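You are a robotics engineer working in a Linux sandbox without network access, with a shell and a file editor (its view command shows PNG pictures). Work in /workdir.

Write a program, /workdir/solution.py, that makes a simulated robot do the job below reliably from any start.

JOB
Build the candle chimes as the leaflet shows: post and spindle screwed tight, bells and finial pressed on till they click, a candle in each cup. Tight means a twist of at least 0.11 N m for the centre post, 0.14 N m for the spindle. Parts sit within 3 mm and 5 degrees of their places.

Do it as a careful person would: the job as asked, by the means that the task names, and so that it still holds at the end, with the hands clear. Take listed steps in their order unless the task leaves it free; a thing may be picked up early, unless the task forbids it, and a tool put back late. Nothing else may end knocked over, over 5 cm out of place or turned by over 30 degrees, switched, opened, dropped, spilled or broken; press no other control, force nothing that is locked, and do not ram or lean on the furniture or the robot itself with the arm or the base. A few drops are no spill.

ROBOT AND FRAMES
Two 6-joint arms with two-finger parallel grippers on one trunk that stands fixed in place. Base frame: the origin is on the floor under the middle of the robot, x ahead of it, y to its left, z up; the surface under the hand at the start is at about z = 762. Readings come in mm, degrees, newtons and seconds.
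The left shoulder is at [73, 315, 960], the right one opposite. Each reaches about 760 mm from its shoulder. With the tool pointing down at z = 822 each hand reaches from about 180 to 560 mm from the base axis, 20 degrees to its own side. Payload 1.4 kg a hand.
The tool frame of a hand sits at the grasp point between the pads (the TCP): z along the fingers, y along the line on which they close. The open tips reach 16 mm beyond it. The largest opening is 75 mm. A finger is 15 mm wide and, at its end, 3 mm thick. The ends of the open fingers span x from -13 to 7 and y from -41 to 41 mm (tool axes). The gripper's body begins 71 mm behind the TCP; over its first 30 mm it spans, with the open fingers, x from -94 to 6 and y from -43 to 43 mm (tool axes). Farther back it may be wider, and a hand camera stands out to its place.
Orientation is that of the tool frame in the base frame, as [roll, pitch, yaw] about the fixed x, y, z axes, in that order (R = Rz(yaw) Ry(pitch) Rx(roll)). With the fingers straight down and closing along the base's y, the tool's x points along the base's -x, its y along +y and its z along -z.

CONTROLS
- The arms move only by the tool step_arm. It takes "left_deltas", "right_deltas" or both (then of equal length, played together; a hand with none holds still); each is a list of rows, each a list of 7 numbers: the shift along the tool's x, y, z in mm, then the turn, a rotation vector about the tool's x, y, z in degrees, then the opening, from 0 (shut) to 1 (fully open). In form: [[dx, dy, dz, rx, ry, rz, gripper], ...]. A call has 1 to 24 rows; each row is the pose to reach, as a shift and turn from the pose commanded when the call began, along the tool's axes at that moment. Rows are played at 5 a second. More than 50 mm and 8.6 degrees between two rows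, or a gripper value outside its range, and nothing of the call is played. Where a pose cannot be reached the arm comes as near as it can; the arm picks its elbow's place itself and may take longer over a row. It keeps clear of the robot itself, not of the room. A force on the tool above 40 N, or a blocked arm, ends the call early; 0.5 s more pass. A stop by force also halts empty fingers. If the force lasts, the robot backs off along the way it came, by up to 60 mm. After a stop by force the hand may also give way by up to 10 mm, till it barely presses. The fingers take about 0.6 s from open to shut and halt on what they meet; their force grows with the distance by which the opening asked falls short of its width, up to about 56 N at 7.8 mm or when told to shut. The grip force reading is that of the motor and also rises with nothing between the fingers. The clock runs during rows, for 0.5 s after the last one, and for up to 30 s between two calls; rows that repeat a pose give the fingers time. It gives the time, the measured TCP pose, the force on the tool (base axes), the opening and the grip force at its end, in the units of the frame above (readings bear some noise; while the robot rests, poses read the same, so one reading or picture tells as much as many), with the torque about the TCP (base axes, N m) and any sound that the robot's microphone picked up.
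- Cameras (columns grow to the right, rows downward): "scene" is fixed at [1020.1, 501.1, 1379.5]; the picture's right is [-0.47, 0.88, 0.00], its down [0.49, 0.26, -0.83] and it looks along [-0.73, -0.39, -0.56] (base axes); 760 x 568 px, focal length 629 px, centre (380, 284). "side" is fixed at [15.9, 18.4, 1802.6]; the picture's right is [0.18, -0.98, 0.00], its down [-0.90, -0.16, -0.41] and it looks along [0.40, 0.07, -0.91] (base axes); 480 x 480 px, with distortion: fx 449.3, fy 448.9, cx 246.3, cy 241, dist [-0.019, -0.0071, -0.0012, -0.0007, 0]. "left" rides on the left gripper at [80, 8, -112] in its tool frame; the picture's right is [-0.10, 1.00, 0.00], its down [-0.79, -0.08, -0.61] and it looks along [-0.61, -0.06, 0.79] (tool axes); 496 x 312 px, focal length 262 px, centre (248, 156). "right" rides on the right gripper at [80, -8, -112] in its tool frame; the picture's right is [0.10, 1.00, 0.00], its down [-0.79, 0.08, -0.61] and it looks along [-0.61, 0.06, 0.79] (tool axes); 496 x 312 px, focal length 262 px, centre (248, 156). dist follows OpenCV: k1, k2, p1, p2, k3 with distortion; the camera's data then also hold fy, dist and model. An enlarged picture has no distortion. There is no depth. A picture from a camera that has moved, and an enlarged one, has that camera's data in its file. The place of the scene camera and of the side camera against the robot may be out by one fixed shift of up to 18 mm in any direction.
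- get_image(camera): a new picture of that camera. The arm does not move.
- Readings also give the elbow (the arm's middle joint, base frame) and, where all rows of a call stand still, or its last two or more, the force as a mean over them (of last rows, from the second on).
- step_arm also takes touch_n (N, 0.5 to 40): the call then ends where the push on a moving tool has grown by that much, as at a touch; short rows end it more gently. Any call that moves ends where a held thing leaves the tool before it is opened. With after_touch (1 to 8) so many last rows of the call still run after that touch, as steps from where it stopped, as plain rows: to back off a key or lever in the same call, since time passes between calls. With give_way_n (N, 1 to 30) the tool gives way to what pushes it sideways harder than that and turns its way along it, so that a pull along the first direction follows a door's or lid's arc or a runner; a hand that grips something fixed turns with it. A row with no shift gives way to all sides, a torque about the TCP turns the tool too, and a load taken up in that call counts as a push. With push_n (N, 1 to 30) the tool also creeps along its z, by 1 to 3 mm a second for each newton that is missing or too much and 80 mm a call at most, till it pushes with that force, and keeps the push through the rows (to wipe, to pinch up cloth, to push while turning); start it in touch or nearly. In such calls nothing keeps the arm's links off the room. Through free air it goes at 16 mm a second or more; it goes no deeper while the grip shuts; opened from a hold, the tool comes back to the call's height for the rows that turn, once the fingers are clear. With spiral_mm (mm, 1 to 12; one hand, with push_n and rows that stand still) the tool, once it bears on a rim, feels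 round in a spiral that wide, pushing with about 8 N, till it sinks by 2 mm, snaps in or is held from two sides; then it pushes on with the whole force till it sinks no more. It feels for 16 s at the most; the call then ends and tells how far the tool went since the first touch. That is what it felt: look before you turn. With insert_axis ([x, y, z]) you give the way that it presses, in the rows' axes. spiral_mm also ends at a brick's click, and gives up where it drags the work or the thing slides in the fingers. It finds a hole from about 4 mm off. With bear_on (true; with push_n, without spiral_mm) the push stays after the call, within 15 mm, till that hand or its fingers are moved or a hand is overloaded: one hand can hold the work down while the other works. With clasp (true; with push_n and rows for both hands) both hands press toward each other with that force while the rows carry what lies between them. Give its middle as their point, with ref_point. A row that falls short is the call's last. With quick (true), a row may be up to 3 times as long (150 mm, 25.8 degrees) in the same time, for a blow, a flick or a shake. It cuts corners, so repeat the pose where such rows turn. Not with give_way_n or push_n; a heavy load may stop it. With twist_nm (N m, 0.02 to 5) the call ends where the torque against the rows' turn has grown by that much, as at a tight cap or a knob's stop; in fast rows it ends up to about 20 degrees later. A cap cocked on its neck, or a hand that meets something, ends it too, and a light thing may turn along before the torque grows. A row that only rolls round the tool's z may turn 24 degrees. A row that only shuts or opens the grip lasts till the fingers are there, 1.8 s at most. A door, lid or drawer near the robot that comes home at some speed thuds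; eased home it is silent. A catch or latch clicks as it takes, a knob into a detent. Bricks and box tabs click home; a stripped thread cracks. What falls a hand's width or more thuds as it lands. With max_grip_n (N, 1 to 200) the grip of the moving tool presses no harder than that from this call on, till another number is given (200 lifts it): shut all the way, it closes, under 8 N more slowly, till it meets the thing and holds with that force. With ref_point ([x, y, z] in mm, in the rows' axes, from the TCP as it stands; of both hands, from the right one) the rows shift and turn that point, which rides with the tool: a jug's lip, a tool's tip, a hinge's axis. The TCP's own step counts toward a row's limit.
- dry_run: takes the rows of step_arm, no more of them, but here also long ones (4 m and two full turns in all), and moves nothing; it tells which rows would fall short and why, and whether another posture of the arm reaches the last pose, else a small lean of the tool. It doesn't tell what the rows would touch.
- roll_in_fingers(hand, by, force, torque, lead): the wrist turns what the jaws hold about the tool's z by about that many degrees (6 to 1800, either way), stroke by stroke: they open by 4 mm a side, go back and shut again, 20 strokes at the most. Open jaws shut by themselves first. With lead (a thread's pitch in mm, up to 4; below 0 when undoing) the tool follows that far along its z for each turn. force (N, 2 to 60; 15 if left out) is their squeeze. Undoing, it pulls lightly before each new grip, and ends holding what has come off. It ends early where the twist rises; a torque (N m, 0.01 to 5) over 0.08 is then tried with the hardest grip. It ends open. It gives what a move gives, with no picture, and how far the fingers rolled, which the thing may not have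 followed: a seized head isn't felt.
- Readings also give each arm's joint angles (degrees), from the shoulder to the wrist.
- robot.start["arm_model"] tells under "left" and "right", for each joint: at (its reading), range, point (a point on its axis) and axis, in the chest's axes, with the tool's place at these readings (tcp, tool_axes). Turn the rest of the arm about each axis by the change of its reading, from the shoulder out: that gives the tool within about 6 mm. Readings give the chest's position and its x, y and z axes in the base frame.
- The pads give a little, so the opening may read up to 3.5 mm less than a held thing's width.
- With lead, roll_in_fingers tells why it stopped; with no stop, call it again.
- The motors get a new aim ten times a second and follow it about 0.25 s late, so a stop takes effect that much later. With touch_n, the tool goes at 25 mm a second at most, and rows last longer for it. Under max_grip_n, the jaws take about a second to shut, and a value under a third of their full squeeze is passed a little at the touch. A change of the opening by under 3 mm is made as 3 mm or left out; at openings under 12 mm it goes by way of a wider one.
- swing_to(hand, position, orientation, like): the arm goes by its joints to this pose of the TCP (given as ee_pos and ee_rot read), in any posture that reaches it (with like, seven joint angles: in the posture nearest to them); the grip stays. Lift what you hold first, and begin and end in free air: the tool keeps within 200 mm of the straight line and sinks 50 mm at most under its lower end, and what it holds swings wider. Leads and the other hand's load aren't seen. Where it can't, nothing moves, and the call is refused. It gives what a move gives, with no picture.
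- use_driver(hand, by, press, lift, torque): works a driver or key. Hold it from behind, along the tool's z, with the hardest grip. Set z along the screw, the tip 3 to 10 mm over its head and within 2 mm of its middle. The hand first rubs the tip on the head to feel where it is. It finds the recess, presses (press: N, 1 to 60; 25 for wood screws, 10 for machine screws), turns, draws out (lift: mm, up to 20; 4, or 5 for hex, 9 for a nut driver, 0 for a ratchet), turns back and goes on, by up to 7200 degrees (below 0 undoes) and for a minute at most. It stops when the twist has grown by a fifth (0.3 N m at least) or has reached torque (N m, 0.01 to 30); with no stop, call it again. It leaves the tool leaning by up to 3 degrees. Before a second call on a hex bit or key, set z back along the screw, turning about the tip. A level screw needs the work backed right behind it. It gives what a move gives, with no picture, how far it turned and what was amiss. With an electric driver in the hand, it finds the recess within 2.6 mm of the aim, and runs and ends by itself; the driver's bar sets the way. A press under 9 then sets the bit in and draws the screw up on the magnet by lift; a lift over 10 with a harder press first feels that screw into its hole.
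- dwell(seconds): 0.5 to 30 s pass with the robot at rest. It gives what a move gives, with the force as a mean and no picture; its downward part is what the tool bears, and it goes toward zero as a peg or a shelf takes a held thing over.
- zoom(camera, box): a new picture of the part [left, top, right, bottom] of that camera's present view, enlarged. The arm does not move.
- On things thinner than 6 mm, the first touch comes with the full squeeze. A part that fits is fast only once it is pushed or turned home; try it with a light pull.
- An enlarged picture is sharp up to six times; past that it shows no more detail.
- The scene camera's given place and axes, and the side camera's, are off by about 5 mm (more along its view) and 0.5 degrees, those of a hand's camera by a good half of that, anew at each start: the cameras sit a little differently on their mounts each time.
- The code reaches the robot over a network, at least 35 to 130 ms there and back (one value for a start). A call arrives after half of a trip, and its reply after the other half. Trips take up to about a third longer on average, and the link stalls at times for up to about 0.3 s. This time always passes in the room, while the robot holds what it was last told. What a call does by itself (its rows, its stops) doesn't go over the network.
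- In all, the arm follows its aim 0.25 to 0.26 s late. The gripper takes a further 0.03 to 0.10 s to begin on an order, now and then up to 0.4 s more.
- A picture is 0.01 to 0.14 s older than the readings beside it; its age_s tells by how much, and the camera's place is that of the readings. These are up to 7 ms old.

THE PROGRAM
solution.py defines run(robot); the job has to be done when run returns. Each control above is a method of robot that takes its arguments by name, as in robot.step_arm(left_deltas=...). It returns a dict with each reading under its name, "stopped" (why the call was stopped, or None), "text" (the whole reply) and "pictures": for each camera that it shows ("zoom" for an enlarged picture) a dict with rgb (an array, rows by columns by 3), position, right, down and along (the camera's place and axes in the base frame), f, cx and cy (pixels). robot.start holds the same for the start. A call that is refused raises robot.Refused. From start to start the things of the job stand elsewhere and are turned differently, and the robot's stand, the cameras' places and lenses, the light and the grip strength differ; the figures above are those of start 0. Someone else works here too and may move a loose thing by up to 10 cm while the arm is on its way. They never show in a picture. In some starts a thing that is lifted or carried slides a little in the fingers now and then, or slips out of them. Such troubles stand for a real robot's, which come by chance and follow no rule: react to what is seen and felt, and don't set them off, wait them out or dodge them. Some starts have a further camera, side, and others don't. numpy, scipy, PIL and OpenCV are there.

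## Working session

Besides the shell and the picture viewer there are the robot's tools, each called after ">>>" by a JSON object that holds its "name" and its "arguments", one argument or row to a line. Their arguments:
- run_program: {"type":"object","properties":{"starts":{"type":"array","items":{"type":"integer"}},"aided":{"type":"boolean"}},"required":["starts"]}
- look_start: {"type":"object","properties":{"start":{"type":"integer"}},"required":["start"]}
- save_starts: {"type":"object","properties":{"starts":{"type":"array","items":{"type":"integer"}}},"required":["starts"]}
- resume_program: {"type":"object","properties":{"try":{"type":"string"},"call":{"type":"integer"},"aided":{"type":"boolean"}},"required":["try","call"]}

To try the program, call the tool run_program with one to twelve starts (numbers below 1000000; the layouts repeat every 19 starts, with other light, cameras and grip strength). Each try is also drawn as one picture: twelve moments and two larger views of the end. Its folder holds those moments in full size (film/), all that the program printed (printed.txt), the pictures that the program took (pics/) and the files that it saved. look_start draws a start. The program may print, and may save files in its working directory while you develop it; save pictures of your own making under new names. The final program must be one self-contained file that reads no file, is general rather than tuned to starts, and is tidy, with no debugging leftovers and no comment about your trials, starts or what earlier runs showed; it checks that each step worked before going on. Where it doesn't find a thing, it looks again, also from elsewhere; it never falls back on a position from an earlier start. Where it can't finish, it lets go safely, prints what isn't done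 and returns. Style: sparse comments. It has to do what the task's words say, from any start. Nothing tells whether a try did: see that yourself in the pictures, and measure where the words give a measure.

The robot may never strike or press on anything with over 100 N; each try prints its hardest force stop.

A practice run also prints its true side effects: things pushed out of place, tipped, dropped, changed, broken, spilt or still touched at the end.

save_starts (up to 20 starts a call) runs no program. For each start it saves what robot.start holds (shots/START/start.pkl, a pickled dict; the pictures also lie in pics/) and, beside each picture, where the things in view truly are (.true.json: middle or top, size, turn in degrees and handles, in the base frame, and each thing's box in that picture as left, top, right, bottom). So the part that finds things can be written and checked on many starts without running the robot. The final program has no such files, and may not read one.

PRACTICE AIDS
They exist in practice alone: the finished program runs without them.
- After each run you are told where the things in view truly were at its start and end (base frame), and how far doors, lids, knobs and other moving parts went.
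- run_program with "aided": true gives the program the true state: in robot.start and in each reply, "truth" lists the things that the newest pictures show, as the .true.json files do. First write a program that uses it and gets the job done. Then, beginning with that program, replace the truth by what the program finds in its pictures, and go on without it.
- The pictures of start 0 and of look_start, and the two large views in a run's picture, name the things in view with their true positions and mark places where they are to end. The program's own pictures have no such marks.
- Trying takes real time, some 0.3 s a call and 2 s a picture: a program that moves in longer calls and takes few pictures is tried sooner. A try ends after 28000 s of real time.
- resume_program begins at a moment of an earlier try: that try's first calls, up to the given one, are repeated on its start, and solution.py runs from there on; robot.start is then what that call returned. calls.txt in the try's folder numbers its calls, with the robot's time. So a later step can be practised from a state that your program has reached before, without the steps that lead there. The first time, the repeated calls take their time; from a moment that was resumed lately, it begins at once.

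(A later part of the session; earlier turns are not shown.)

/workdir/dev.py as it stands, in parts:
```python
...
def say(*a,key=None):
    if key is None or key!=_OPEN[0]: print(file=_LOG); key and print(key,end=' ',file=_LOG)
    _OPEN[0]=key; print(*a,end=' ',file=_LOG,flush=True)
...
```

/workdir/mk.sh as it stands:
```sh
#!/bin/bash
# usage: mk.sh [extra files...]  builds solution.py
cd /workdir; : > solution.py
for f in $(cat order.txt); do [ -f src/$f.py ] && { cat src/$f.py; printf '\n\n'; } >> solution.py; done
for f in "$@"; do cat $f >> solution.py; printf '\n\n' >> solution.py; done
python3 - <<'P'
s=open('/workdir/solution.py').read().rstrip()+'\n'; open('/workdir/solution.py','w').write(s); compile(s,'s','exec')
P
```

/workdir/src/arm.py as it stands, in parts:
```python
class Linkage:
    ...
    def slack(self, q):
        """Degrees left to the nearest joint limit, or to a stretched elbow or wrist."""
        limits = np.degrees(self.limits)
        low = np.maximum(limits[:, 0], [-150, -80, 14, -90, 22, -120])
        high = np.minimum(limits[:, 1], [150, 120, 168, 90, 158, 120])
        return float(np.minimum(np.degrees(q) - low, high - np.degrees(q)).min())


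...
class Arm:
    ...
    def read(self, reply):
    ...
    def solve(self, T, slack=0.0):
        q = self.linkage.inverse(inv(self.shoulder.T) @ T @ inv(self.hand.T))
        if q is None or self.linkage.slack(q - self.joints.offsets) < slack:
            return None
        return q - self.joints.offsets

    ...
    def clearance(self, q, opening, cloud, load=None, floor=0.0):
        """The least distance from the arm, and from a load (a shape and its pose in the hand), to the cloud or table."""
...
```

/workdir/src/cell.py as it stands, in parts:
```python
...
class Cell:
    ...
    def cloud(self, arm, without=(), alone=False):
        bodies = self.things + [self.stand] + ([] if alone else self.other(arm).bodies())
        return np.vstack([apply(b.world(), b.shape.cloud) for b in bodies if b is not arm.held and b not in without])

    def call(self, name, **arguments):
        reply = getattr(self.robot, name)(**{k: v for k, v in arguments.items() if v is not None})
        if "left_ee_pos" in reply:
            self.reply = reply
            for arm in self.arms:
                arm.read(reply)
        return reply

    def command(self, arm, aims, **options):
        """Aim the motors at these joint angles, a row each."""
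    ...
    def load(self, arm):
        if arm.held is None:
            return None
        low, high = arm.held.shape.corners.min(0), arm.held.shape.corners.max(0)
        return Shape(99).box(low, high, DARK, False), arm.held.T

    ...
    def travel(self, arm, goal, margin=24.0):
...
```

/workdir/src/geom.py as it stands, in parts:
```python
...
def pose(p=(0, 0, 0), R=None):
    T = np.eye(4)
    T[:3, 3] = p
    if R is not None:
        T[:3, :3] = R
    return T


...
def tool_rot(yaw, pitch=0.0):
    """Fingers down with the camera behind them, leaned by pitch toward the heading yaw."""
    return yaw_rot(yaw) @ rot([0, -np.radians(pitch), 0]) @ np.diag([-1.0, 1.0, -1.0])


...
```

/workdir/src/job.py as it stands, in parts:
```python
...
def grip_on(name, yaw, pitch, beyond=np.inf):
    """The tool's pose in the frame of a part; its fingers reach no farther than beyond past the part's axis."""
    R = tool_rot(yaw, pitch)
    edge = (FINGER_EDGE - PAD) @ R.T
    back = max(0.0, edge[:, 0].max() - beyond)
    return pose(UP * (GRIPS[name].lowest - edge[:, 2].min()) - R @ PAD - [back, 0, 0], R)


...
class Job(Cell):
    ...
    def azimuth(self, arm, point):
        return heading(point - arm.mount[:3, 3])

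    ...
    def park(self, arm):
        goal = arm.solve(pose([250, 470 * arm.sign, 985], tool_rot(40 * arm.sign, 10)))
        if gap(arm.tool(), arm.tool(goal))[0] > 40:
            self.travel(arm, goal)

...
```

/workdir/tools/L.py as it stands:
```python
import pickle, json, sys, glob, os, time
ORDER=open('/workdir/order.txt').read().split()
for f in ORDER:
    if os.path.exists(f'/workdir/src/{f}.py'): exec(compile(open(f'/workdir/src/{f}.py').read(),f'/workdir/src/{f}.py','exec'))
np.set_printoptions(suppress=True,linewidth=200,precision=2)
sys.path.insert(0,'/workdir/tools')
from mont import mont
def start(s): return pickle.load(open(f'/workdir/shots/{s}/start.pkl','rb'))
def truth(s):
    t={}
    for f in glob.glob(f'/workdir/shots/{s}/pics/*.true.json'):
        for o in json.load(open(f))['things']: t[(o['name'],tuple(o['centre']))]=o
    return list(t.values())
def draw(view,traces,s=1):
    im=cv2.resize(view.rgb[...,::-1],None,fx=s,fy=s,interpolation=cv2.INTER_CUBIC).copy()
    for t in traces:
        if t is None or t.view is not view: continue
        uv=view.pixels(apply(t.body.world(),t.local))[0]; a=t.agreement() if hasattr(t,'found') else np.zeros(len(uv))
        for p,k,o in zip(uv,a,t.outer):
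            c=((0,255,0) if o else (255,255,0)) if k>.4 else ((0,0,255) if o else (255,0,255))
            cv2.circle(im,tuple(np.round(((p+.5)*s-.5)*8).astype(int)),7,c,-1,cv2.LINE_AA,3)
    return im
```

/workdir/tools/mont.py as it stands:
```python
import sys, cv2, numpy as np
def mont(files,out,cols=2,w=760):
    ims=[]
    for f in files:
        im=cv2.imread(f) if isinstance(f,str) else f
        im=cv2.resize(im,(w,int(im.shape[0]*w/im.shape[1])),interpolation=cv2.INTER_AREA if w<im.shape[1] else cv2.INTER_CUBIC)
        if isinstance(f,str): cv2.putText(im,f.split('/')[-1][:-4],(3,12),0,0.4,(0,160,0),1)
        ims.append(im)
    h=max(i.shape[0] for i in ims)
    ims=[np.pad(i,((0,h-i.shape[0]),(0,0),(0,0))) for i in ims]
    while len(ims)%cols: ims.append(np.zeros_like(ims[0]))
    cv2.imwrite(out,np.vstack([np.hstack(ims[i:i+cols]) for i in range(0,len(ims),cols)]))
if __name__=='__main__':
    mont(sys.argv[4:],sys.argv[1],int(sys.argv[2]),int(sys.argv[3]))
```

View /tmp/m.png

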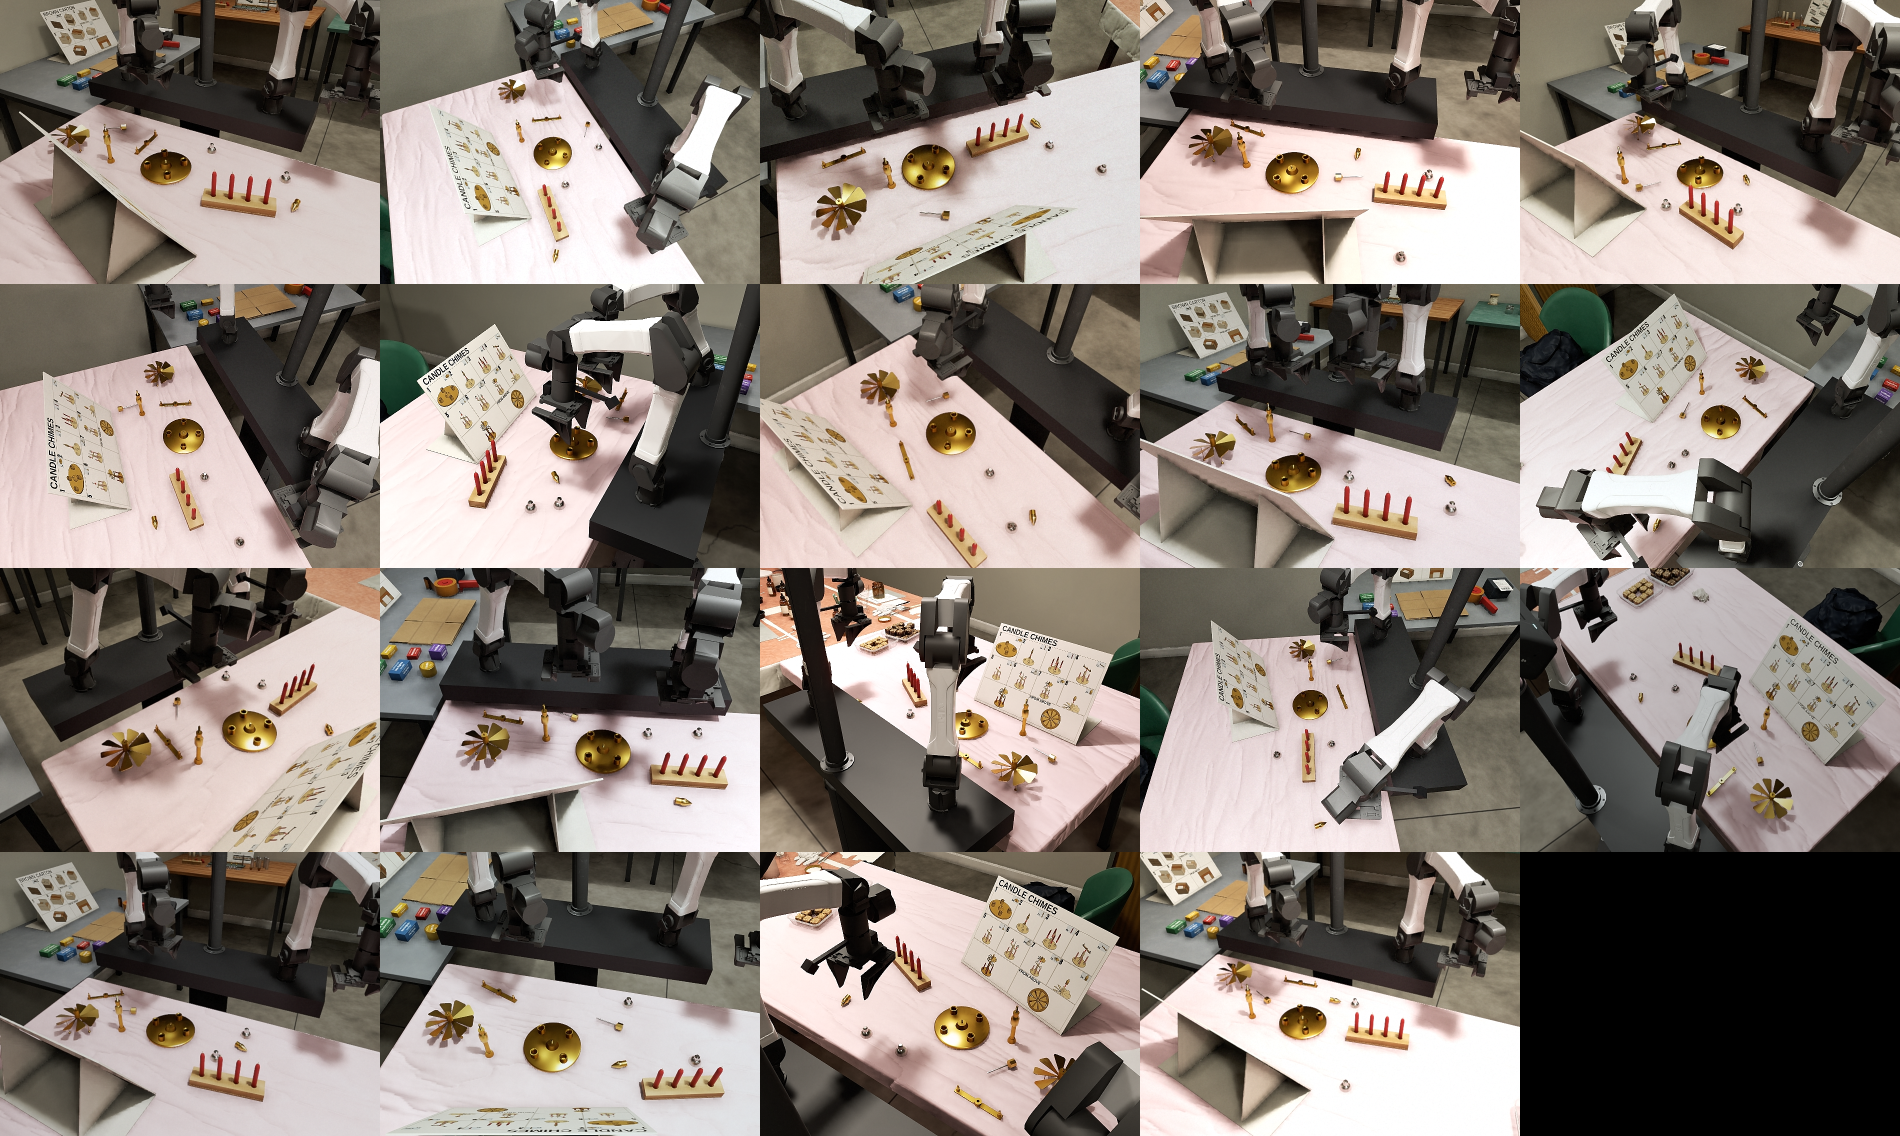

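```bash
cd /workdir && cat > exp/x6.py <<'P'
def run(robot):
    s=Job(robot); out=[('start',{k:v for k,v in robot.start.items()})]
    def snap(c):
        r=s.call('get_image',camera=c); out.append((c,dict(s.reply,pictures=r['pictures'],truth=r.get('truth'))))
    for arm in s.arms[::-1]:
        g=arm.sign
        for p,yaw,pitch in (((250,90*g,1000),-15*g,20),((290,90*g,990),-15*g,52),((230,130*g,990),-15*g,-4),((240,350*g,990),0,-4),((290,340*g,1000),0,22)):
            q=arm.solve(pose(p,tool_rot(yaw,pitch)),2); say(p,pitch,None if q is None else np.degrees(q))
            if q is None: continue
            s.travel(arm,q); snap(arm.name)
        s.park(arm)
    for c in s.fixed: snap(c)
    _pk.dump(out,open('survey.pkl','wb'))
    arm=s.arms[0]
    for k in range(3):
        r=s.reply; before=arm.q; t=r['time_s']
        try:
            r=s.call('swing_to',hand='left',position=[float(v) for v in np.array(r['left_ee_pos'])+[0,0,(0,0,-5)[k]]],orientation=r['left_ee_rot'],like=r['left_joint angles'])
            say('SWING',np.degrees(arm.q-before),r['time_s']-t,r['left_ee_pos'],[x for x in r if not x.startswith(('left_','right_'))])
        except Exception as e: say('REFUSED',e)
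        arm.aimed=before
        s.command(arm,[before]*2); say('STILL',np.degrees(arm.q-before),s.reply['left_ee_pos'],s.reply['left_mean force'])
P
./mk.sh dev.py exp/common.py exp/x6.py && cat > /tmp/t5.py <<'P'
exec(open('/workdir/tools/L.py').read())
class R: start=start(0)
s=Job(R)
for arm in s.arms:
    g=arm.sign
    for p,yaw,pitch in (((250,90*g,1000),-15*g,20),((290,90*g,990),-15*g,52),((230,130*g,990),-15*g,-4),((240,350*g,990),0,-4),((290,340*g,1000),0,22)):
        q=arm.solve(pose(p,tool_rot(yaw,pitch)),2); print(p,pitch,None if q is None else (np.degrees(q),arm.clearance(q,75,s.cloud(arm,alone=True))))
# pressing the finial and bells: which leans are reachable
for k in range(19):
    b=[o for o in truth(k) if o['name']=='chime base'][0]['centre']; row=[]
    for arm in s.arms:
        ok=[]
        for pitch in (0,10,15,20,25,30,35):
            best=-99
            for dy in (-30,-15,0,15,30):
                q=arm.solve(pose([b[0],b[1],998])@grip_on('finial',s.azimuth(arm,np.array(b))+dy,pitch),-10)
                if q is not None: best=max(best,arm.linkage.slack(q))
            ok.append(int(best))
        row.append(ok)
    print(k,b[:2],row)
P
python3 /tmp/t5.py
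```

```text
(250, 90, 1000) 20 (array([ 49.66,  -4.88, 104.3 ,  63.91, 101.22,  33.01]), 45.0)
(290, 90, 990) 52 (array([ 54.72, -21.93, 131.42,  25.96, 120.24,  27.09]), 45.0)
(230, 130, 990) -4 (array([39.52,  4.84, 98.12, 80.68, 88.34, 24.46]), 45.0)
(240, 350, 990) -4 (array([-11.98,  -5.75, 108.63,  81.03,  90.83, -11.95]), 45.0)
(290, 340, 1000) 22 (array([-10.85, -18.9 , 115.93,  61.33,  85.96, -10.08]), 45.0)
(250, -90, 1000) 20 (array([ 49.65,  -4.88, 104.3 ,  63.92, 101.22,  33.  ]), 45.0)
(290, -90, 990) 52 (array([ 54.71, -21.93, 131.42,  25.96, 120.23,  27.08]), 45.0)
(230, -130, 990) -4 (array([39.5 ,  4.85, 98.11, 80.69, 88.35, 24.45]), 45.0)
(240, -350, 990) -4 (array([-11.99,  -5.73, 108.61,  81.04,  90.84, -11.96]), 45.0)
(290, -340, 1000) 22 (array([-10.86, -18.88, 115.91,  61.34,  85.96, -10.09]), 45.0)
0 [395.0, 82.0] [[-99, 4, 12, 20, 28, 36, 43], [-99, -99, -99, -99, 8, 24, 35]]
1 [400.0, 21.0] [[-99, -9, 5, 16, 25, 33, 42], [-99, -99, -99, 9, 21, 30, 40]]
2 [311.0, 26.0] [[-6, 8, 15, 22, 29, 36, 43], [-99, 2, 11, 19, 27, 35, 43]]
3 [348.0, 30.0] [[-99, 5, 13, 21, 28, 36, 43], [-99, -8, 6, 16, 25, 33, 42]]
4 [303.0, 36.0] [[-3, 9, 16, 23, 30, 36, 43], [-99, 1, 10, 19, 27, 35, 43]]
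5 [403.0, 50.0] [[-99, -1, 9, 18, 26, 34, 42], [-99, -99, -99, -99, 16, 27, 37]]
6 [362.0, 102.0] [[-4, 9, 16, 23, 30, 36, 43], [-99, -99, -99, -99, 11, 25, 36]]
7 [383.0, -45.0] [[-99, -99, -99, 8, 20, 30, 39], [-99, 2, 11, 19, 27, 35, 43]]
8 [414.0, 86.0] [[-99, 1, 11, 19, 27, 35, 43], [-99, -99, -99, -99, -99, 19, 32]]
9 [392.0, -30.0] [[-99, -99, -99, 9, 21, 30, 40], [-99, -2, 8, 17, 26, 34, 42]]
10 [434.0, 12.0] [[-99, -99, -99, 8, 20, 30, 39], [-99, -99, -99, -2, 17, 28, 38]]
11 [303.0, 69.0] [[0, 11, 17, 24, 30, 36, 42], [-99, -99, 5, 15, 24, 33, 41]]
12 [415.0, -23.0] [[-99, -99, -99, 5, 18, 29, 38], [-99, -99, 2, 14, 23, 32, 41]]
13 [417.0, 8.0] [[-99, -99, -3, 11, 22, 31, 40], [-99, -99, -99, 8, 20, 30, 39]]
14 [404.0, 9.0] [[-99, -99, 2, 14, 23, 32, 41], [-99, -99, -5, 11, 22, 31, 40]]
15 [374.0, 3.0] [[-99, -4, 7, 17, 25, 34, 42], [-99, -6, 6, 16, 25, 33, 42]]
16 [455.0, 27.0] [[-99, -99, -99, 4, 18, 29, 38], [-99, -99, -99, -99, -99, 22, 34]]
17 [499.0, 72.0] [[-99, -99, -99, -99, 14, 26, 37], [-99, -99, -99, -99, -99, -99, -99]]
18 [408.0, 61.0] [[-99, 0, 9, 18, 26, 34, 42], [-99, -99, -99, -99, 12, 25, 36]]
```

>>> {"name": "run_program", "arguments": {
  "starts": [19,20,21,22,23,24,25,26,27,28,29,30],
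  "aided": true
}}

```text
start 19: the program ran to its end; ended at 32 s after 30 calls; force stops 0; side effects: none; picture: runs/014_start19/film.png
truly, at the start (base frame, mm): chime base middle [395.0, 82.0, 779.0], turned 172.0 degrees; chime candle middle [421.0, 399.0, 818.0], turned -74.0 degrees; chime candle middle [433.0, 356.0, 818.0], turned -74.0 degrees; chime candle middle [446.0, 312.0, 818.0], turned -74.0 degrees; chime candle middle [459.0, 269.0, 818.0], turned -74.0 degrees; bell arm middle [316.0, -45.0, 775.0], turned 3.0 degrees; vane wheel middle [454.0, -249.0, 806.0], turned 93.0 degrees; centre post middle [447.0, -90.0, 830.0], turned -113.0 degrees; spindle middle [296.0, -197.0, 773.0], turned -92.0 degrees; bell middle [277.0, 417.0, 777.0], turned 88.0 degrees; bell middle [247.0, 166.0, 777.0], turned 32.0 degrees; flame finial middle [379.0, 467.0, 771.0], turned -7.0 degrees; candle rack middle [440.0, 334.0, 775.0], turned -74.0 degrees; leaflet middle [661.0, 81.0, 895.0], turned -107.0 degrees
truly, at the end (base frame, mm): chime base middle [395.0, 82.0, 779.0], turned 172.0 degrees; chime candle middle [421.0, 399.0, 818.0], turned -74.0 degrees; chime candle middle [433.0, 356.0, 818.0], turned -74.0 degrees; chime candle middle [446.0, 312.0, 818.0], turned -74.0 degrees; chime candle middle [459.0, 269.0, 818.0], turned -74.0 degrees; bell arm middle [316.0, -45.0, 775.0], turned 3.0 degrees; vane wheel middle [454.0, -249.0, 806.0], turned 93.0 degrees; centre post middle [447.0, -90.0, 830.0], turned -113.0 degrees; spindle middle [296.0, -197.0, 773.0], turned -92.0 degrees; bell middle [277.0, 417.0, 777.0], turned 88.0 degrees; bell middle [247.0, 166.0, 777.0], turned 32.0 degrees; flame finial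 middle [379.0, 467.0, 771.0], turned -7.0 degrees; candle rack middle [440.0, 334.0, 775.0], turned -74.0 degrees; tea light box middle [30.0, -620.0, 757.0], turned 178.0 degrees; votive box middle [-85.0, -520.0, 761.0], turned 176.0 degrees; matchbox middle [-85.0, -620.0, 749.0], turned -174.0 degrees

start 20: the program ran to its end; ended at 33 s after 30 calls; force stops 0; side effects: none; picture: runs/014_start20/film.png
truly, at the start (base frame, mm): chime base middle [400.0, 21.0, 779.0], turned -92.0 degrees; chime candle middle [501.0, 319.0, 818.0], turned -92.0 degrees; chime candle middle [499.0, 274.0, 818.0], turned -92.0 degrees; chime candle middle [497.0, 229.0, 818.0], turned -92.0 degrees; chime candle middle [496.0, 184.0, 818.0], turned -92.0 degrees; bell arm middle [357.0, -153.0, 775.0], turned -18.0 degrees; vane wheel middle [446.0, -345.0, 806.0], turned -31.0 degrees; centre post middle [493.0, -93.0, 830.0], turned -87.0 degrees; spindle middle [227.0, -21.0, 773.0], turned 29.0 degrees; bell middle [219.0, 76.0, 777.0], turned 162.0 degrees; bell middle [413.0, 172.0, 777.0], turned 134.0 degrees; flame finial middle [545.0, 387.0, 771.0], turned 54.0 degrees; candle rack middle [498.0, 252.0, 775.0], turned -92.0 degrees; flapjack middle [523.0, 694.0, 779.0], turned -170.0 degrees
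truly, at the end (base frame, mm): chime base middle [400.0, 21.0, 779.0], turned -92.0 degrees; chime candle middle [501.0, 319.0, 818.0], turned -92.0 degrees; chime candle middle [499.0, 274.0, 818.0], turned -92.0 degrees; chime candle middle [497.0, 229.0, 818.0], turned -92.0 degrees; chime candle middle [496.0, 184.0, 818.0], turned -92.0 degrees; bell arm middle [357.0, -153.0, 775.0], turned -18.0 degrees; vane wheel middle [446.0, -345.0, 806.0], turned -31.0 degrees; centre post middle [493.0, -93.0, 830.0], turned -87.0 degrees; spindle middle [227.0, -21.0, 773.0], turned 29.0 degrees; bell middle [219.0, 76.0, 777.0], turned 162.0 degrees; bell middle [413.0, 172.0, 777.0], turned 134.0 degrees; flame finial middle [545.0, 387.0, 771.0], turned 54.0 degrees; travel candle middle [20.0, -620.0, 758.0], turned -168.0 degrees; candle rack middle [498.0, 252.0, 775.0], turned -92.0 degrees; tea light box middle [30.0, -720.0, 757.0], turned 178.0 degrees; flapjack middle [523.0, 694.0, 779.0], turned -170.0 degrees

start 21: the program ran to its end; ended at 31 s after 30 calls; force stops 0; side effects: none; picture: runs/014_start21/film.png
truly, at the start (base frame, mm): chime base middle [311.0, 26.0, 779.0], turned -85.0 degrees; chime candle middle [291.0, 319.0, 818.0], turned -87.0 degrees; chime candle middle [293.0, 274.0, 818.0], turned -87.0 degrees; chime candle middle [295.0, 229.0, 818.0], turned -87.0 degrees; chime candle middle [297.0, 184.0, 818.0], turned -87.0 degrees; bell arm middle [202.0, -203.0, 775.0], turned -83.0 degrees; vane wheel middle [384.0, -224.0, 806.0], turned 112.0 degrees; centre post middle [336.0, -90.0, 830.0], turned -105.0 degrees; spindle middle [463.0, -3.0, 773.0], turned -142.0 degrees; bell middle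 [361.0, 393.0, 777.0], turned -21.0 degrees; bell middle [486.0, 495.0, 777.0], turned -176.0 degrees; flame finial middle [272.0, 396.0, 771.0], turned 22.0 degrees; candle rack middle [294.0, 251.0, 775.0], turned -87.0 degrees; leaflet middle [620.0, 14.0, 895.0], turned -85.0 degrees
truly, at the end (base frame, mm): chime base middle [311.0, 26.0, 779.0], turned -85.0 degrees; chime candle middle [291.0, 319.0, 818.0], turned -87.0 degrees; chime candle middle [293.0, 274.0, 818.0], turned -87.0 degrees; chime candle middle [295.0, 229.0, 818.0], turned -87.0 degrees; chime candle middle [297.0, 184.0, 818.0], turned -87.0 degrees; bell arm middle [202.0, -203.0, 775.0], turned -83.0 degrees; vane wheel middle [384.0, -224.0, 806.0], turned 112.0 degrees; centre post middle [336.0, -90.0, 830.0], turned -105.0 degrees; spindle middle [463.0, -3.0, 773.0], turned -142.0 degrees; bell middle [361.0, 393.0, 777.0], turned -21.0 degrees; bell middle [486.0, 495.0, 777.0], turned -176.0 degrees; flame finial middle [272.0, 396.0, 771.0], turned 22.0 degrees; candle rack middle [294.0, 251.0, 775.0], turned -87.0 degrees; tea light box middle [-20.0, -620.0, 757.0], turned 178.0 degrees; flapjack middle [473.0, 794.0, 779.0], turned -171.0 degrees

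start 22: the program ran to its end; ended at 32 s after 30 calls; force stops 0; side effects: none; picture: runs/014_start22/film.png
truly, at the start (base frame, mm): chime base middle [348.0, 30.0, 779.0], turned -79.0 degrees; chime candle middle [375.0, 436.0, 818.0], turned -87.0 degrees; chime candle middle [378.0, 391.0, 818.0], turned -87.0 degrees; chime candle middle [380.0, 346.0, 818.0], turned -87.0 degrees; chime candle middle [383.0, 301.0, 818.0], turned -87.0 degrees; bell arm middle [198.0, -165.0, 775.0], turned -104.0 degrees; vane wheel middle [316.0, -227.0, 806.0], turned -100.0 degrees; centre post middle [345.0, -113.0, 830.0], turned -64.0 degrees; spindle middle [340.0, 198.0, 773.0], turned 75.0 degrees; bell middle [558.0, 354.0, 777.0], turned -163.0 degrees; bell middle [290.0, 421.0, 777.0], turned 144.0 degrees; flame finial middle [246.0, 209.0, 771.0], turned -2.0 degrees; candle rack middle [379.0, 369.0, 775.0], turned -87.0 degrees; leaflet middle [607.0, 50.0, 895.0], turned -77.0 degrees
truly, at the end (base frame, mm): chime base middle [348.0, 30.0, 779.0], turned -79.0 degrees; chime candle middle [375.0, 436.0, 818.0], turned -87.0 degrees; chime candle middle [378.0, 391.0, 818.0], turned -87.0 degrees; chime candle middle [380.0, 346.0, 818.0], turned -87.0 degrees; chime candle middle [383.0, 301.0, 818.0], turned -87.0 degrees; bell arm middle [198.0, -165.0, 775.0], turned -104.0 degrees; vane wheel middle [316.0, -227.0, 806.0], turned -100.0 degrees; centre post middle [345.0, -113.0, 830.0], turned -64.0 degrees; spindle middle [340.0, 198.0, 773.0], turned 75.0 degrees; bell middle [558.0, 354.0, 777.0], turned -163.0 degrees; bell middle [290.0, 421.0, 777.0], turned 144.0 degrees; flame finial middle [246.0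, 209.0, 771.0], turned -2.0 degrees; candle rack middle [379.0, 369.0, 775.0], turned -87.0 degrees; flapjack middle [473.0, 794.0, 779.0], turned -171.0 degrees

start 23: the program ran to its end; ended at 35 s after 30 calls; force stops 0; side effects: none; picture: runs/014_start23/film.png
truly, at the start (base frame, mm): chime base middle [303.0, 36.0, 779.0], turned -99.0 degrees; chime candle middle [453.0, 273.0, 818.0], turned -90.0 degrees; chime candle middle [453.0, 228.0, 818.0], turned -90.0 degrees; chime candle middle [453.0, 183.0, 818.0], turned -90.0 degrees; chime candle middle [453.0, 138.0, 818.0], turned -90.0 degrees; bell arm middle [268.0, -178.0, 775.0], turned 147.0 degrees; vane wheel middle [273.0, -310.0, 806.0], turned -86.0 degrees; centre post middle [490.0, -121.0, 830.0], turned -93.0 degrees; spindle middle [458.0, -40.0, 773.0], turned 125.0 degrees; bell middle [363.0, 233.0, 777.0], turned -156.0 degrees; bell middle [482.0, 64.0, 777.0], turned -26.0 degrees; flame finial middle [239.0, 181.0, 771.0], turned 54.0 degrees; leaflet middle [646.0, -168.0, 895.0], turned -83.0 degrees; candle rack middle [453.0, 206.0, 775.0], turned -90.0 degrees; flapjack middle [523.0, 694.0, 779.0], turned -171.0 degrees; flapjack middle [556.0, 700.0, 779.0], turned -171.0 degrees
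truly, at the end (base frame, mm): chime base middle [303.0, 36.0, 779.0], turned -99.0 degrees; chime candle middle [453.0, 273.0, 818.0], turned -90.0 degrees; chime candle middle [453.0, 228.0, 818.0], turned -90.0 degrees; chime candle middle [453.0, 183.0, 818.0], turned -90.0 degrees; chime candle middle [453.0, 138.0, 818.0], turned -90.0 degrees; bell arm middle [268.0, -178.0, 775.0], turned 147.0 degrees; vane wheel middle [273.0, -310.0, 806.0], turned -86.0 degrees; centre post middle [490.0, -121.0, 830.0], turned -93.0 degrees; spindle middle [458.0, -40.0, 773.0], turned 125.0 degrees; bell middle [363.0, 233.0, 777.0], turned -156.0 degrees; bell middle [482.0, 64.0, 777.0], turned -26.0 degrees; flame finial middle [239.0, 181.0, 771.0], turned 54.0 degrees; travel candle middle [20.0, -620.0, 758.0], turned -168.0 degrees; candle rack middle [453.0, 206.0, 775.0], turned -90.0 degrees; tea light box middle [30.0, -720.0, 757.0], turned 178.0 degrees; flapjack middle [523.0, 694.0, 779.0], turned -171.0 degrees

start 24: the program ran to its end; ended at 34 s after 30 calls; force stops 0; side effects: none; picture: runs/014_start24/film.png
truly, at the start (base frame, mm): chime base middle [403.0, 50.0, 779.0], turned 25.0 degrees; chime candle middle [479.0, 355.0, 818.0], turned -89.0 degrees; chime candle middle [480.0, 310.0, 818.0], turned -89.0 degrees; chime candle middle [481.0, 265.0, 818.0], turned -89.0 degrees; chime candle middle [482.0, 220.0, 818.0], turned -89.0 degrees; bell arm middle [382.0, -106.0, 775.0], turned -17.0 degrees; vane wheel middle [401.0, -260.0, 806.0], turned -66.0 degrees; centre post middle [522.0, -109.0, 830.0], turned -97.0 degrees; spindle middle [567.0, -155.0, 773.0], turned 154.0 degrees; bell middle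 [393.0, 235.0, 777.0], turned 107.0 degrees; bell middle [374.0, 465.0, 777.0], turned 50.0 degrees; flame finial middle [595.0, 325.0, 771.0], turned 84.0 degrees; candle rack middle [480.0, 287.0, 775.0], turned -89.0 degrees
truly, at the end (base frame, mm): chime base middle [403.0, 50.0, 779.0], turned 25.0 degrees; chime candle middle [479.0, 355.0, 818.0], turned -89.0 degrees; chime candle middle [480.0, 310.0, 818.0], turned -89.0 degrees; chime candle middle [481.0, 265.0, 818.0], turned -89.0 degrees; chime candle middle [482.0, 220.0, 818.0], turned -89.0 degrees; bell arm middle [382.0, -106.0, 775.0], turned -17.0 degrees; vane wheel middle [401.0, -260.0, 806.0], turned -66.0 degrees; centre post middle [522.0, -109.0, 830.0], turned -97.0 degrees; spindle middle [567.0, -155.0, 773.0], turned 154.0 degrees; bell middle [393.0, 235.0, 777.0], turned 107.0 degrees; bell middle [374.0, 465.0, 777.0], turned 50.0 degrees; flame finial middle [595.0, 325.0, 771.0], turned 84.0 degrees; travel candle middle [70.0, -570.0, 758.0], turned -168.0 degrees; tea light box middle [80.0, -670.0, 757.0], turned 178.0 degrees; candle rack middle [480.0, 287.0, 775.0], turned -89.0 degrees

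start 25: the program ran to its end; ended at 34 s after 30 calls; force stops 0; side effects: none; picture: runs/014_start25/film.png
truly, at the start (base frame, mm): chime base middle [362.0, 102.0, 779.0], turned -32.0 degrees; chime candle middle [489.0, 429.0, 818.0], turned -74.0 degrees; chime candle middle [501.0, 385.0, 818.0], turned -74.0 degrees; chime candle middle [514.0, 342.0, 818.0], turned -74.0 degrees; chime candle middle [526.0, 299.0, 818.0], turned -74.0 degrees; bell arm middle [310.0, -207.0, 775.0], turned -85.0 degrees; vane wheel middle [446.0, -169.0, 806.0], turned -82.0 degrees; centre post middle [418.0, -45.0, 830.0], turned -114.0 degrees; spindle middle [281.0, -82.0, 773.0], turned -10.0 degrees; bell middle [286.0, 350.0, 777.0], turned -62.0 degrees; bell middle [349.0, 395.0, 777.0], turned -99.0 degrees; flame finial middle [339.0, 269.0, 771.0], turned 139.0 degrees; candle rack middle [507.0, 364.0, 775.0], turned -74.0 degrees
truly, at the end (base frame, mm): chime base middle [362.0, 102.0, 779.0], turned -32.0 degrees; chime candle middle [489.0, 429.0, 818.0], turned -74.0 degrees; chime candle middle [501.0, 385.0, 818.0], turned -74.0 degrees; chime candle middle [514.0, 342.0, 818.0], turned -74.0 degrees; chime candle middle [526.0, 299.0, 818.0], turned -74.0 degrees; bell arm middle [310.0, -207.0, 775.0], turned -85.0 degrees; vane wheel middle [446.0, -169.0, 806.0], turned -82.0 degrees; centre post middle [418.0, -45.0, 830.0], turned -114.0 degrees; spindle middle [281.0, -82.0, 773.0], turned -10.0 degrees; bell middle [286.0, 350.0, 777.0], turned -62.0 degrees; bell middle [349.0, 395.0, 777.0], turned -99.0 degrees; flame finial middle [339.0, 269.0, 771.0], turned 139.0 degrees; tea light box middle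 [30.0, -620.0, 757.0], turned 178.0 degrees; candle rack middle [507.0, 364.0, 775.0], turned -74.0 degrees; matchbox middle [-85.0, -620.0, 749.0], turned -174.0 degrees

start 26: the program ran to its end; ended at 33 s after 30 calls; force stops 0; side effects: none; picture: runs/014_start26/film.png
truly, at the start (base frame, mm): chime base middle [383.0, -45.0, 779.0], turned -5.0 degrees; chime candle middle [577.0, 272.0, 818.0], turned -91.0 degrees; chime candle middle [576.0, 227.0, 818.0], turned -91.0 degrees; chime candle middle [576.0, 182.0, 818.0], turned -91.0 degrees; chime candle middle [575.0, 137.0, 818.0], turned -91.0 degrees; bell arm middle [546.0, -56.0, 775.0], turned -110.0 degrees; vane wheel middle [461.0, -310.0, 806.0], turned -136.0 degrees; centre post middle [500.0, -190.0, 830.0], turned -93.0 degrees; spindle middle [333.0, -175.0, 773.0], turned -52.0 degrees; bell middle [451.0, 284.0, 777.0], turned 46.0 degrees; bell middle [387.0, 134.0, 777.0], turned 99.0 degrees; flame finial middle [391.0, 305.0, 771.0], turned 49.0 degrees; leaflet middle [730.0, -131.0, 895.0], turned -84.0 degrees
truly, at the end (base frame, mm): chime base middle [383.0, -45.0, 779.0], turned -5.0 degrees; chime candle middle [577.0, 272.0, 818.0], turned -91.0 degrees; chime candle middle [576.0, 227.0, 818.0], turned -91.0 degrees; chime candle middle [576.0, 182.0, 818.0], turned -91.0 degrees; chime candle middle [575.0, 137.0, 818.0], turned -91.0 degrees; bell arm middle [546.0, -56.0, 775.0], turned -110.0 degrees; vane wheel middle [461.0, -310.0, 806.0], turned -136.0 degrees; centre post middle [500.0, -190.0, 830.0], turned -93.0 degrees; spindle middle [333.0, -175.0, 773.0], turned -52.0 degrees; bell middle [451.0, 284.0, 777.0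], turned 46.0 degrees; bell middle [387.0, 134.0, 777.0], turned 99.0 degrees; flame finial middle [391.0, 305.0, 771.0], turned 49.0 degrees; travel candle middle [70.0, -620.0, 758.0], turned -168.0 degrees; tea light box middle [80.0, -720.0, 757.0], turned 178.0 degrees; votive box middle [-35.0, -620.0, 761.0], turned 176.0 degrees; flapjack middle [573.0, 694.0, 779.0], turned -171.0 degrees

start 27: the program ran to its end; ended at 32 s after 30 calls; force stops 0; side effects: none; picture: runs/014_start27/film.png
truly, at the start (base frame, mm): chime base middle [414.0, 86.0, 779.0], turned 144.0 degrees; chime candle middle [461.0, 418.0, 818.0], turned -76.0 degrees; chime candle middle [472.0, 374.0, 818.0], turned -76.0 degrees; chime candle middle [483.0, 331.0, 818.0], turned -76.0 degrees; chime candle middle [494.0, 287.0, 818.0], turned -76.0 degrees; bell arm middle [287.0, -198.0, 775.0], turned 67.0 degrees; vane wheel middle [463.0, -157.0, 806.0], turned -167.0 degrees; centre post middle [308.0, -66.0, 830.0], turned -105.0 degrees; spindle middle [248.0, -1.0, 773.0], turned -127.0 degrees; bell middle [351.0, 501.0, 777.0], turned -30.0 degrees; bell middle [363.0, 233.0, 777.0], turned -151.0 degrees; flame finial middle [245.0, 478.0, 771.0], turned -137.0 degrees; candle rack middle [478.0, 353.0, 775.0], turned -76.0 degrees; leaflet middle [657.0, 82.0, 895.0], turned -89.0 degrees
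truly, at the end (base frame, mm): chime base middle [414.0, 86.0, 779.0], turned 144.0 degrees; chime candle middle [461.0, 418.0, 818.0], turned -76.0 degrees; chime candle middle [472.0, 374.0, 818.0], turned -76.0 degrees; chime candle middle [483.0, 331.0, 818.0], turned -76.0 degrees; chime candle middle [494.0, 287.0, 818.0], turned -76.0 degrees; bell arm middle [287.0, -198.0, 775.0], turned 67.0 degrees; vane wheel middle [463.0, -157.0, 806.0], turned -167.0 degrees; centre post middle [308.0, -66.0, 830.0], turned -105.0 degrees; spindle middle [248.0, -1.0, 773.0], turned -127.0 degrees; bell middle [351.0, 501.0, 777.0], turned -30.0 degrees; bell middle [363.0, 233.0, 777.0], turned -151.0 degrees; flame finial middle [245.0, 478.0, 771.0], turned -137.0 degrees; candle rack middle [478.0, 353.0, 775.0], turned -76.0 degrees

start 28: the program ran to its end; ended at 31 s after 30 calls; force stops 0; side effects: none; picture: runs/014_start28/film.png
truly, at the start (base frame, mm): chime base middle [392.0, -30.0, 779.0], turned -99.0 degrees; chime candle middle [509.0, 388.0, 818.0], turned -66.0 degrees; chime candle middle [528.0, 347.0, 818.0], turned -66.0 degrees; chime candle middle [546.0, 306.0, 818.0], turned -66.0 degrees; chime candle middle [564.0, 265.0, 818.0], turned -66.0 degrees; bell arm middle [335.0, -175.0, 775.0], turned -9.0 degrees; vane wheel middle [454.0, -296.0, 806.0], turned 175.0 degrees; centre post middle [546.0, -92.0, 830.0], turned -97.0 degrees; spindle middle [533.0, 21.0, 773.0], turned -103.0 degrees; bell middle [400.0, 160.0, 777.0], turned 112.0 degrees; bell middle [403.0, 225.0, 777.0], turned -118.0 degrees; flame finial middle [293.0, 402.0, 771.0], turned 110.0 degrees; candle rack middle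 [537.0, 327.0, 775.0], turned -66.0 degrees; leaflet middle [722.0, -40.0, 895.0], turned -79.0 degrees
truly, at the end (base frame, mm): chime base middle [392.0, -30.0, 779.0], turned -99.0 degrees; chime candle middle [509.0, 388.0, 818.0], turned -66.0 degrees; chime candle middle [528.0, 347.0, 818.0], turned -66.0 degrees; chime candle middle [546.0, 306.0, 818.0], turned -66.0 degrees; chime candle middle [564.0, 265.0, 818.0], turned -66.0 degrees; bell arm middle [335.0, -175.0, 775.0], turned -9.0 degrees; vane wheel middle [454.0, -296.0, 806.0], turned 175.0 degrees; centre post middle [546.0, -92.0, 830.0], turned -97.0 degrees; spindle middle [533.0, 21.0, 773.0], turned -103.0 degrees; bell middle [400.0, 160.0, 777.0], turned 112.0 degrees; bell middle [403.0, 225.0, 777.0], turned -118.0 degrees; flame finial middle [293.0, 402.0, 771.0], turned 110.0 degrees; tea light box middle [80.0, -670.0, 757.0], turned 178.0 degrees; candle rack middle [537.0, 327.0, 775.0], turned -66.0 degrees

start 29: the program ran to its end; ended at 34 s after 30 calls; force stops 0; side effects: none; picture: runs/014_start29/film.png
truly, at the start (base frame, mm): chime base middle [434.0, 12.0, 779.0], turned 19.0 degrees; chime candle middle [423.0, 290.0, 818.0], turned -88.0 degrees; chime candle middle [425.0, 245.0, 818.0], turned -88.0 degrees; chime candle middle [427.0, 200.0, 818.0], turned -88.0 degrees; chime candle middle [428.0, 155.0, 818.0], turned -88.0 degrees; bell arm middle [323.0, -198.0, 775.0], turned -4.0 degrees; vane wheel middle [307.0, -314.0, 806.0], turned -70.0 degrees; centre post middle [424.0, -171.0, 830.0], turned -127.0 degrees; spindle middle [236.0, -98.0, 773.0], turned -73.0 degrees; bell middle [320.0, 193.0, 777.0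], turned 92.0 degrees; bell middle [212.0, 130.0, 777.0], turned 55.0 degrees; flame finial middle [574.0, 193.0, 771.0], turned 141.0 degrees; candle rack middle [426.0, 223.0, 775.0], turned -88.0 degrees; flapjack middle [523.0, 694.0, 779.0], turned -171.0 degrees; leaflet middle [696.0, -108.0, 895.0], turned -84.0 degrees
truly, at the end (base frame, mm): chime base middle [434.0, 12.0, 779.0], turned 19.0 degrees; chime candle middle [423.0, 290.0, 818.0], turned -88.0 degrees; chime candle middle [425.0, 245.0, 818.0], turned -88.0 degrees; chime candle middle [427.0, 200.0, 818.0], turned -88.0 degrees; chime candle middle [428.0, 155.0, 818.0], turned -88.0 degrees; bell arm middle [323.0, -198.0, 775.0], turned -4.0 degrees; vane wheel middle [307.0, -314.0, 806.0], turned -70.0 degrees; centre post middle [424.0, -171.0, 830.0], turned -127.0 degrees; spindle middle [236.0, -98.0, 773.0], turned -73.0 degrees; bell middle [320.0, 193.0, 777.0], turned 92.0 degrees; bell middle [212.0, 130.0, 777.0], turned 55.0 degrees; flame finial middle [574.0, 193.0, 771.0], turned 141.0 degrees; travel candle middle [20.0, -620.0, 758.0], turned -168.0 degrees; candle rack middle [426.0, 223.0, 775.0], turned -88.0 degrees; flapjack middle [523.0, 694.0, 779.0], turned -171.0 degrees; flapjack middle [556.0, 700.0, 779.0], turned -171.0 degrees

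start 30: the program ran to its end; ended at 31 s after 30 calls; force stops 0; side effects: none; picture: runs/014_start30/film.png
truly, at the start (base frame, mm): chime base middle [303.0, 69.0, 779.0], turned 87.0 degrees; chime candle middle [380.0, 357.0, 818.0], turned -90.0 degrees; chime candle middle [380.0, 312.0, 818.0], turned -90.0 degrees; chime candle middle [380.0, 267.0, 818.0], turned -90.0 degrees; chime candle middle [380.0, 222.0, 818.0], turned -90.0 degrees; bell arm middle [202.0, -241.0, 775.0], turned -100.0 degrees; vane wheel middle [335.0, -252.0, 806.0], turned 162.0 degrees; centre post middle [269.0, -97.0, 830.0], turned -62.0 degrees; spindle middle [176.0, -49.0, 773.0], turned -147.0 degrees; bell middle [232.0, 199.0, 777.0], turned -149.0 degrees; bell middle [219.0, 347.0, 777.0], turned -105.0 degrees; flame finial middle [453.0, 270.0, 771.0], turned 84.0 degrees; candle rack middle [380.0, 290.0, 775.0], turned -90.0 degrees; leaflet middle [585.0, -163.0, 895.0], turned -73.0 degrees
truly, at the end (base frame, mm): chime base middle [303.0, 69.0, 779.0], turned 87.0 degrees; chime candle middle [380.0, 357.0, 818.0], turned -90.0 degrees; chime candle middle [380.0, 312.0, 818.0], turned -90.0 degrees; chime candle middle [380.0, 267.0, 818.0], turned -90.0 degrees; chime candle middle [380.0, 222.0, 818.0], turned -90.0 degrees; bell arm middle [202.0, -241.0, 775.0], turned -100.0 degrees; vane wheel middle [335.0, -252.0, 806.0], turned 162.0 degrees; centre post middle [269.0, -97.0, 830.0], turned -62.0 degrees; spindle middle [176.0, -49.0, 773.0], turned -147.0 degrees; bell middle [232.0, 199.0, 777.0], turned -149.0 degrees; bell middle [219.0, 347.0, 777.0], turned -105.0 degrees; flame finial middle [453.0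, 270.0, 771.0], turned 84.0 degrees; candle rack middle [380.0, 290.0, 775.0], turned -90.0 degrees; travel candle middle [-30.0, -570.0, 758.0], turned -168.0 degrees; tea light box middle [-20.0, -670.0, 757.0], turned 178.0 degrees; flapjack middle [473.0, 744.0, 779.0], turned -171.0 degrees
```

```bash
cd /workdir && grep -E "SWING|STILL|REFUSED" runs/014_start19/log.txt runs/014_start22/log.txt | cut -c1-220; cat > /tmp/t6.py <<'P'
exec(open('/workdir/tools/L.py').read())
rows=[]
for s in (19,24,30):
    o=pickle.load(open(f'/workdir/runs/014_start{s}/survey.pkl','rb'))
    ims=[cv2.resize(r['pictures'][c]['rgb'][...,::-1],(372,234),interpolation=cv2.INTER_AREA) for c,r in o[1:11]]
    rows+=[np.hstack(ims[:5]),np.hstack(ims[5:])]
    print([c for c,r in o])
cv2.imwrite('/tmp/m.png',np.vstack(rows))
P
python3 /tmp/t6.py; ls runs/014_start*/pics | grep -c side
```

```text
runs/014_start19/log.txt:SWING [ 0.  -0.   0.   0.  -0.1 -0. ] 1.0 [250.3, 469.1, 985.0] ['stopped', 'text', 'time_s', 'chest position', 'chest axes', 'truth', 'pictures'] 
runs/014_start19/log.txt:STILL [ 0.  -0.   0.   0.  -0.1 -0.1] [250.2, 469.1, 985.0] [-0.16, -0.42, -0.04] 
runs/014_start19/log.txt:SWING [ 0.  0. -0. -0.  0.  0.] 0.7999999999999972 [250.4, 469.0, 985.0] ['stopped', 'text', 'time_s', 'chest position', 'chest axes', 'truth', 'pictures'] 
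runs/014_start19/log.txt:STILL [ 0.  0. -0. -0.  0.  0.] [250.3, 469.0, 985.0] [0.14, -0.14, 0.04] 
runs/014_start19/log.txt:SWING [-0. -0.  1. -1. -0. -0.] 0.7000000000000028 [250.2, 469.0, 980.8] ['stopped', 'text', 'time_s', 'chest position', 'chest axes', 'truth', 'pictures'] 
runs/014_start19/log.txt:STILL [-0.  -0.   1.  -0.9 -0.  -0. ] [250.2, 469.0, 980.9] [-0.09, 0.18, 0.49] 
runs/014_start22/log.txt:SWING [ 0.   0.  -0.   0.  -0.1 -0.1] 0.9000000000000021 [249.8, 469.4, 985.4] ['stopped', 'text', 'time_s', 'chest position', 'chest axes', 'truth', 'pictures'] 
runs/014_start22/log.txt:STILL [ 0.   0.  -0.   0.  -0.1 -0.1] [249.8, 469.4, 985.4] [0.08, -0.18, 0.08] 
runs/014_start22/log.txt:SWING [0. 0. 0. 0. 0. 0.] 0.7999999999999972 [249.8, 469.4, 985.4] ['stopped', 'text', 'time_s', 'chest position', 'chest axes', 'truth', 'pictures'] 
runs/014_start22/log.txt:STILL [0. 0. 0. 0. 0. 0.] [249.8, 469.4, 985.4] [0.25, -0.03, -0.07] 
runs/014_start22/log.txt:SWING [ 0.1  0.   0.8 -0.7 -0.  -0. ] 0.7000000000000028 [249.8, 469.1, 981.9] ['stopped', 'text', 'time_s', 'chest position', 'chest axes', 'truth', 'pictures'] 
runs/014_start22/log.txt:STILL [ 0.   0.   0.8 -0.7 -0.  -0.1] [249.7, 469.1, 981.9] [0.14, 0.45, 0.77] 
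['start', 'right', 'right', 'right', 'right', 'right', 'left', 'left', 'left', 'left', 'left', 'scene', 'side']
['start', 'right', 'right', 'right', 'right', 'right', 'left', 'left', 'left', 'left', 'left', 'scene', 'side']
['start', 'right', 'right', 'right', 'right', 'right', 'left', 'left', 'left', 'left', 'left', 'scene', 'side']
48
```

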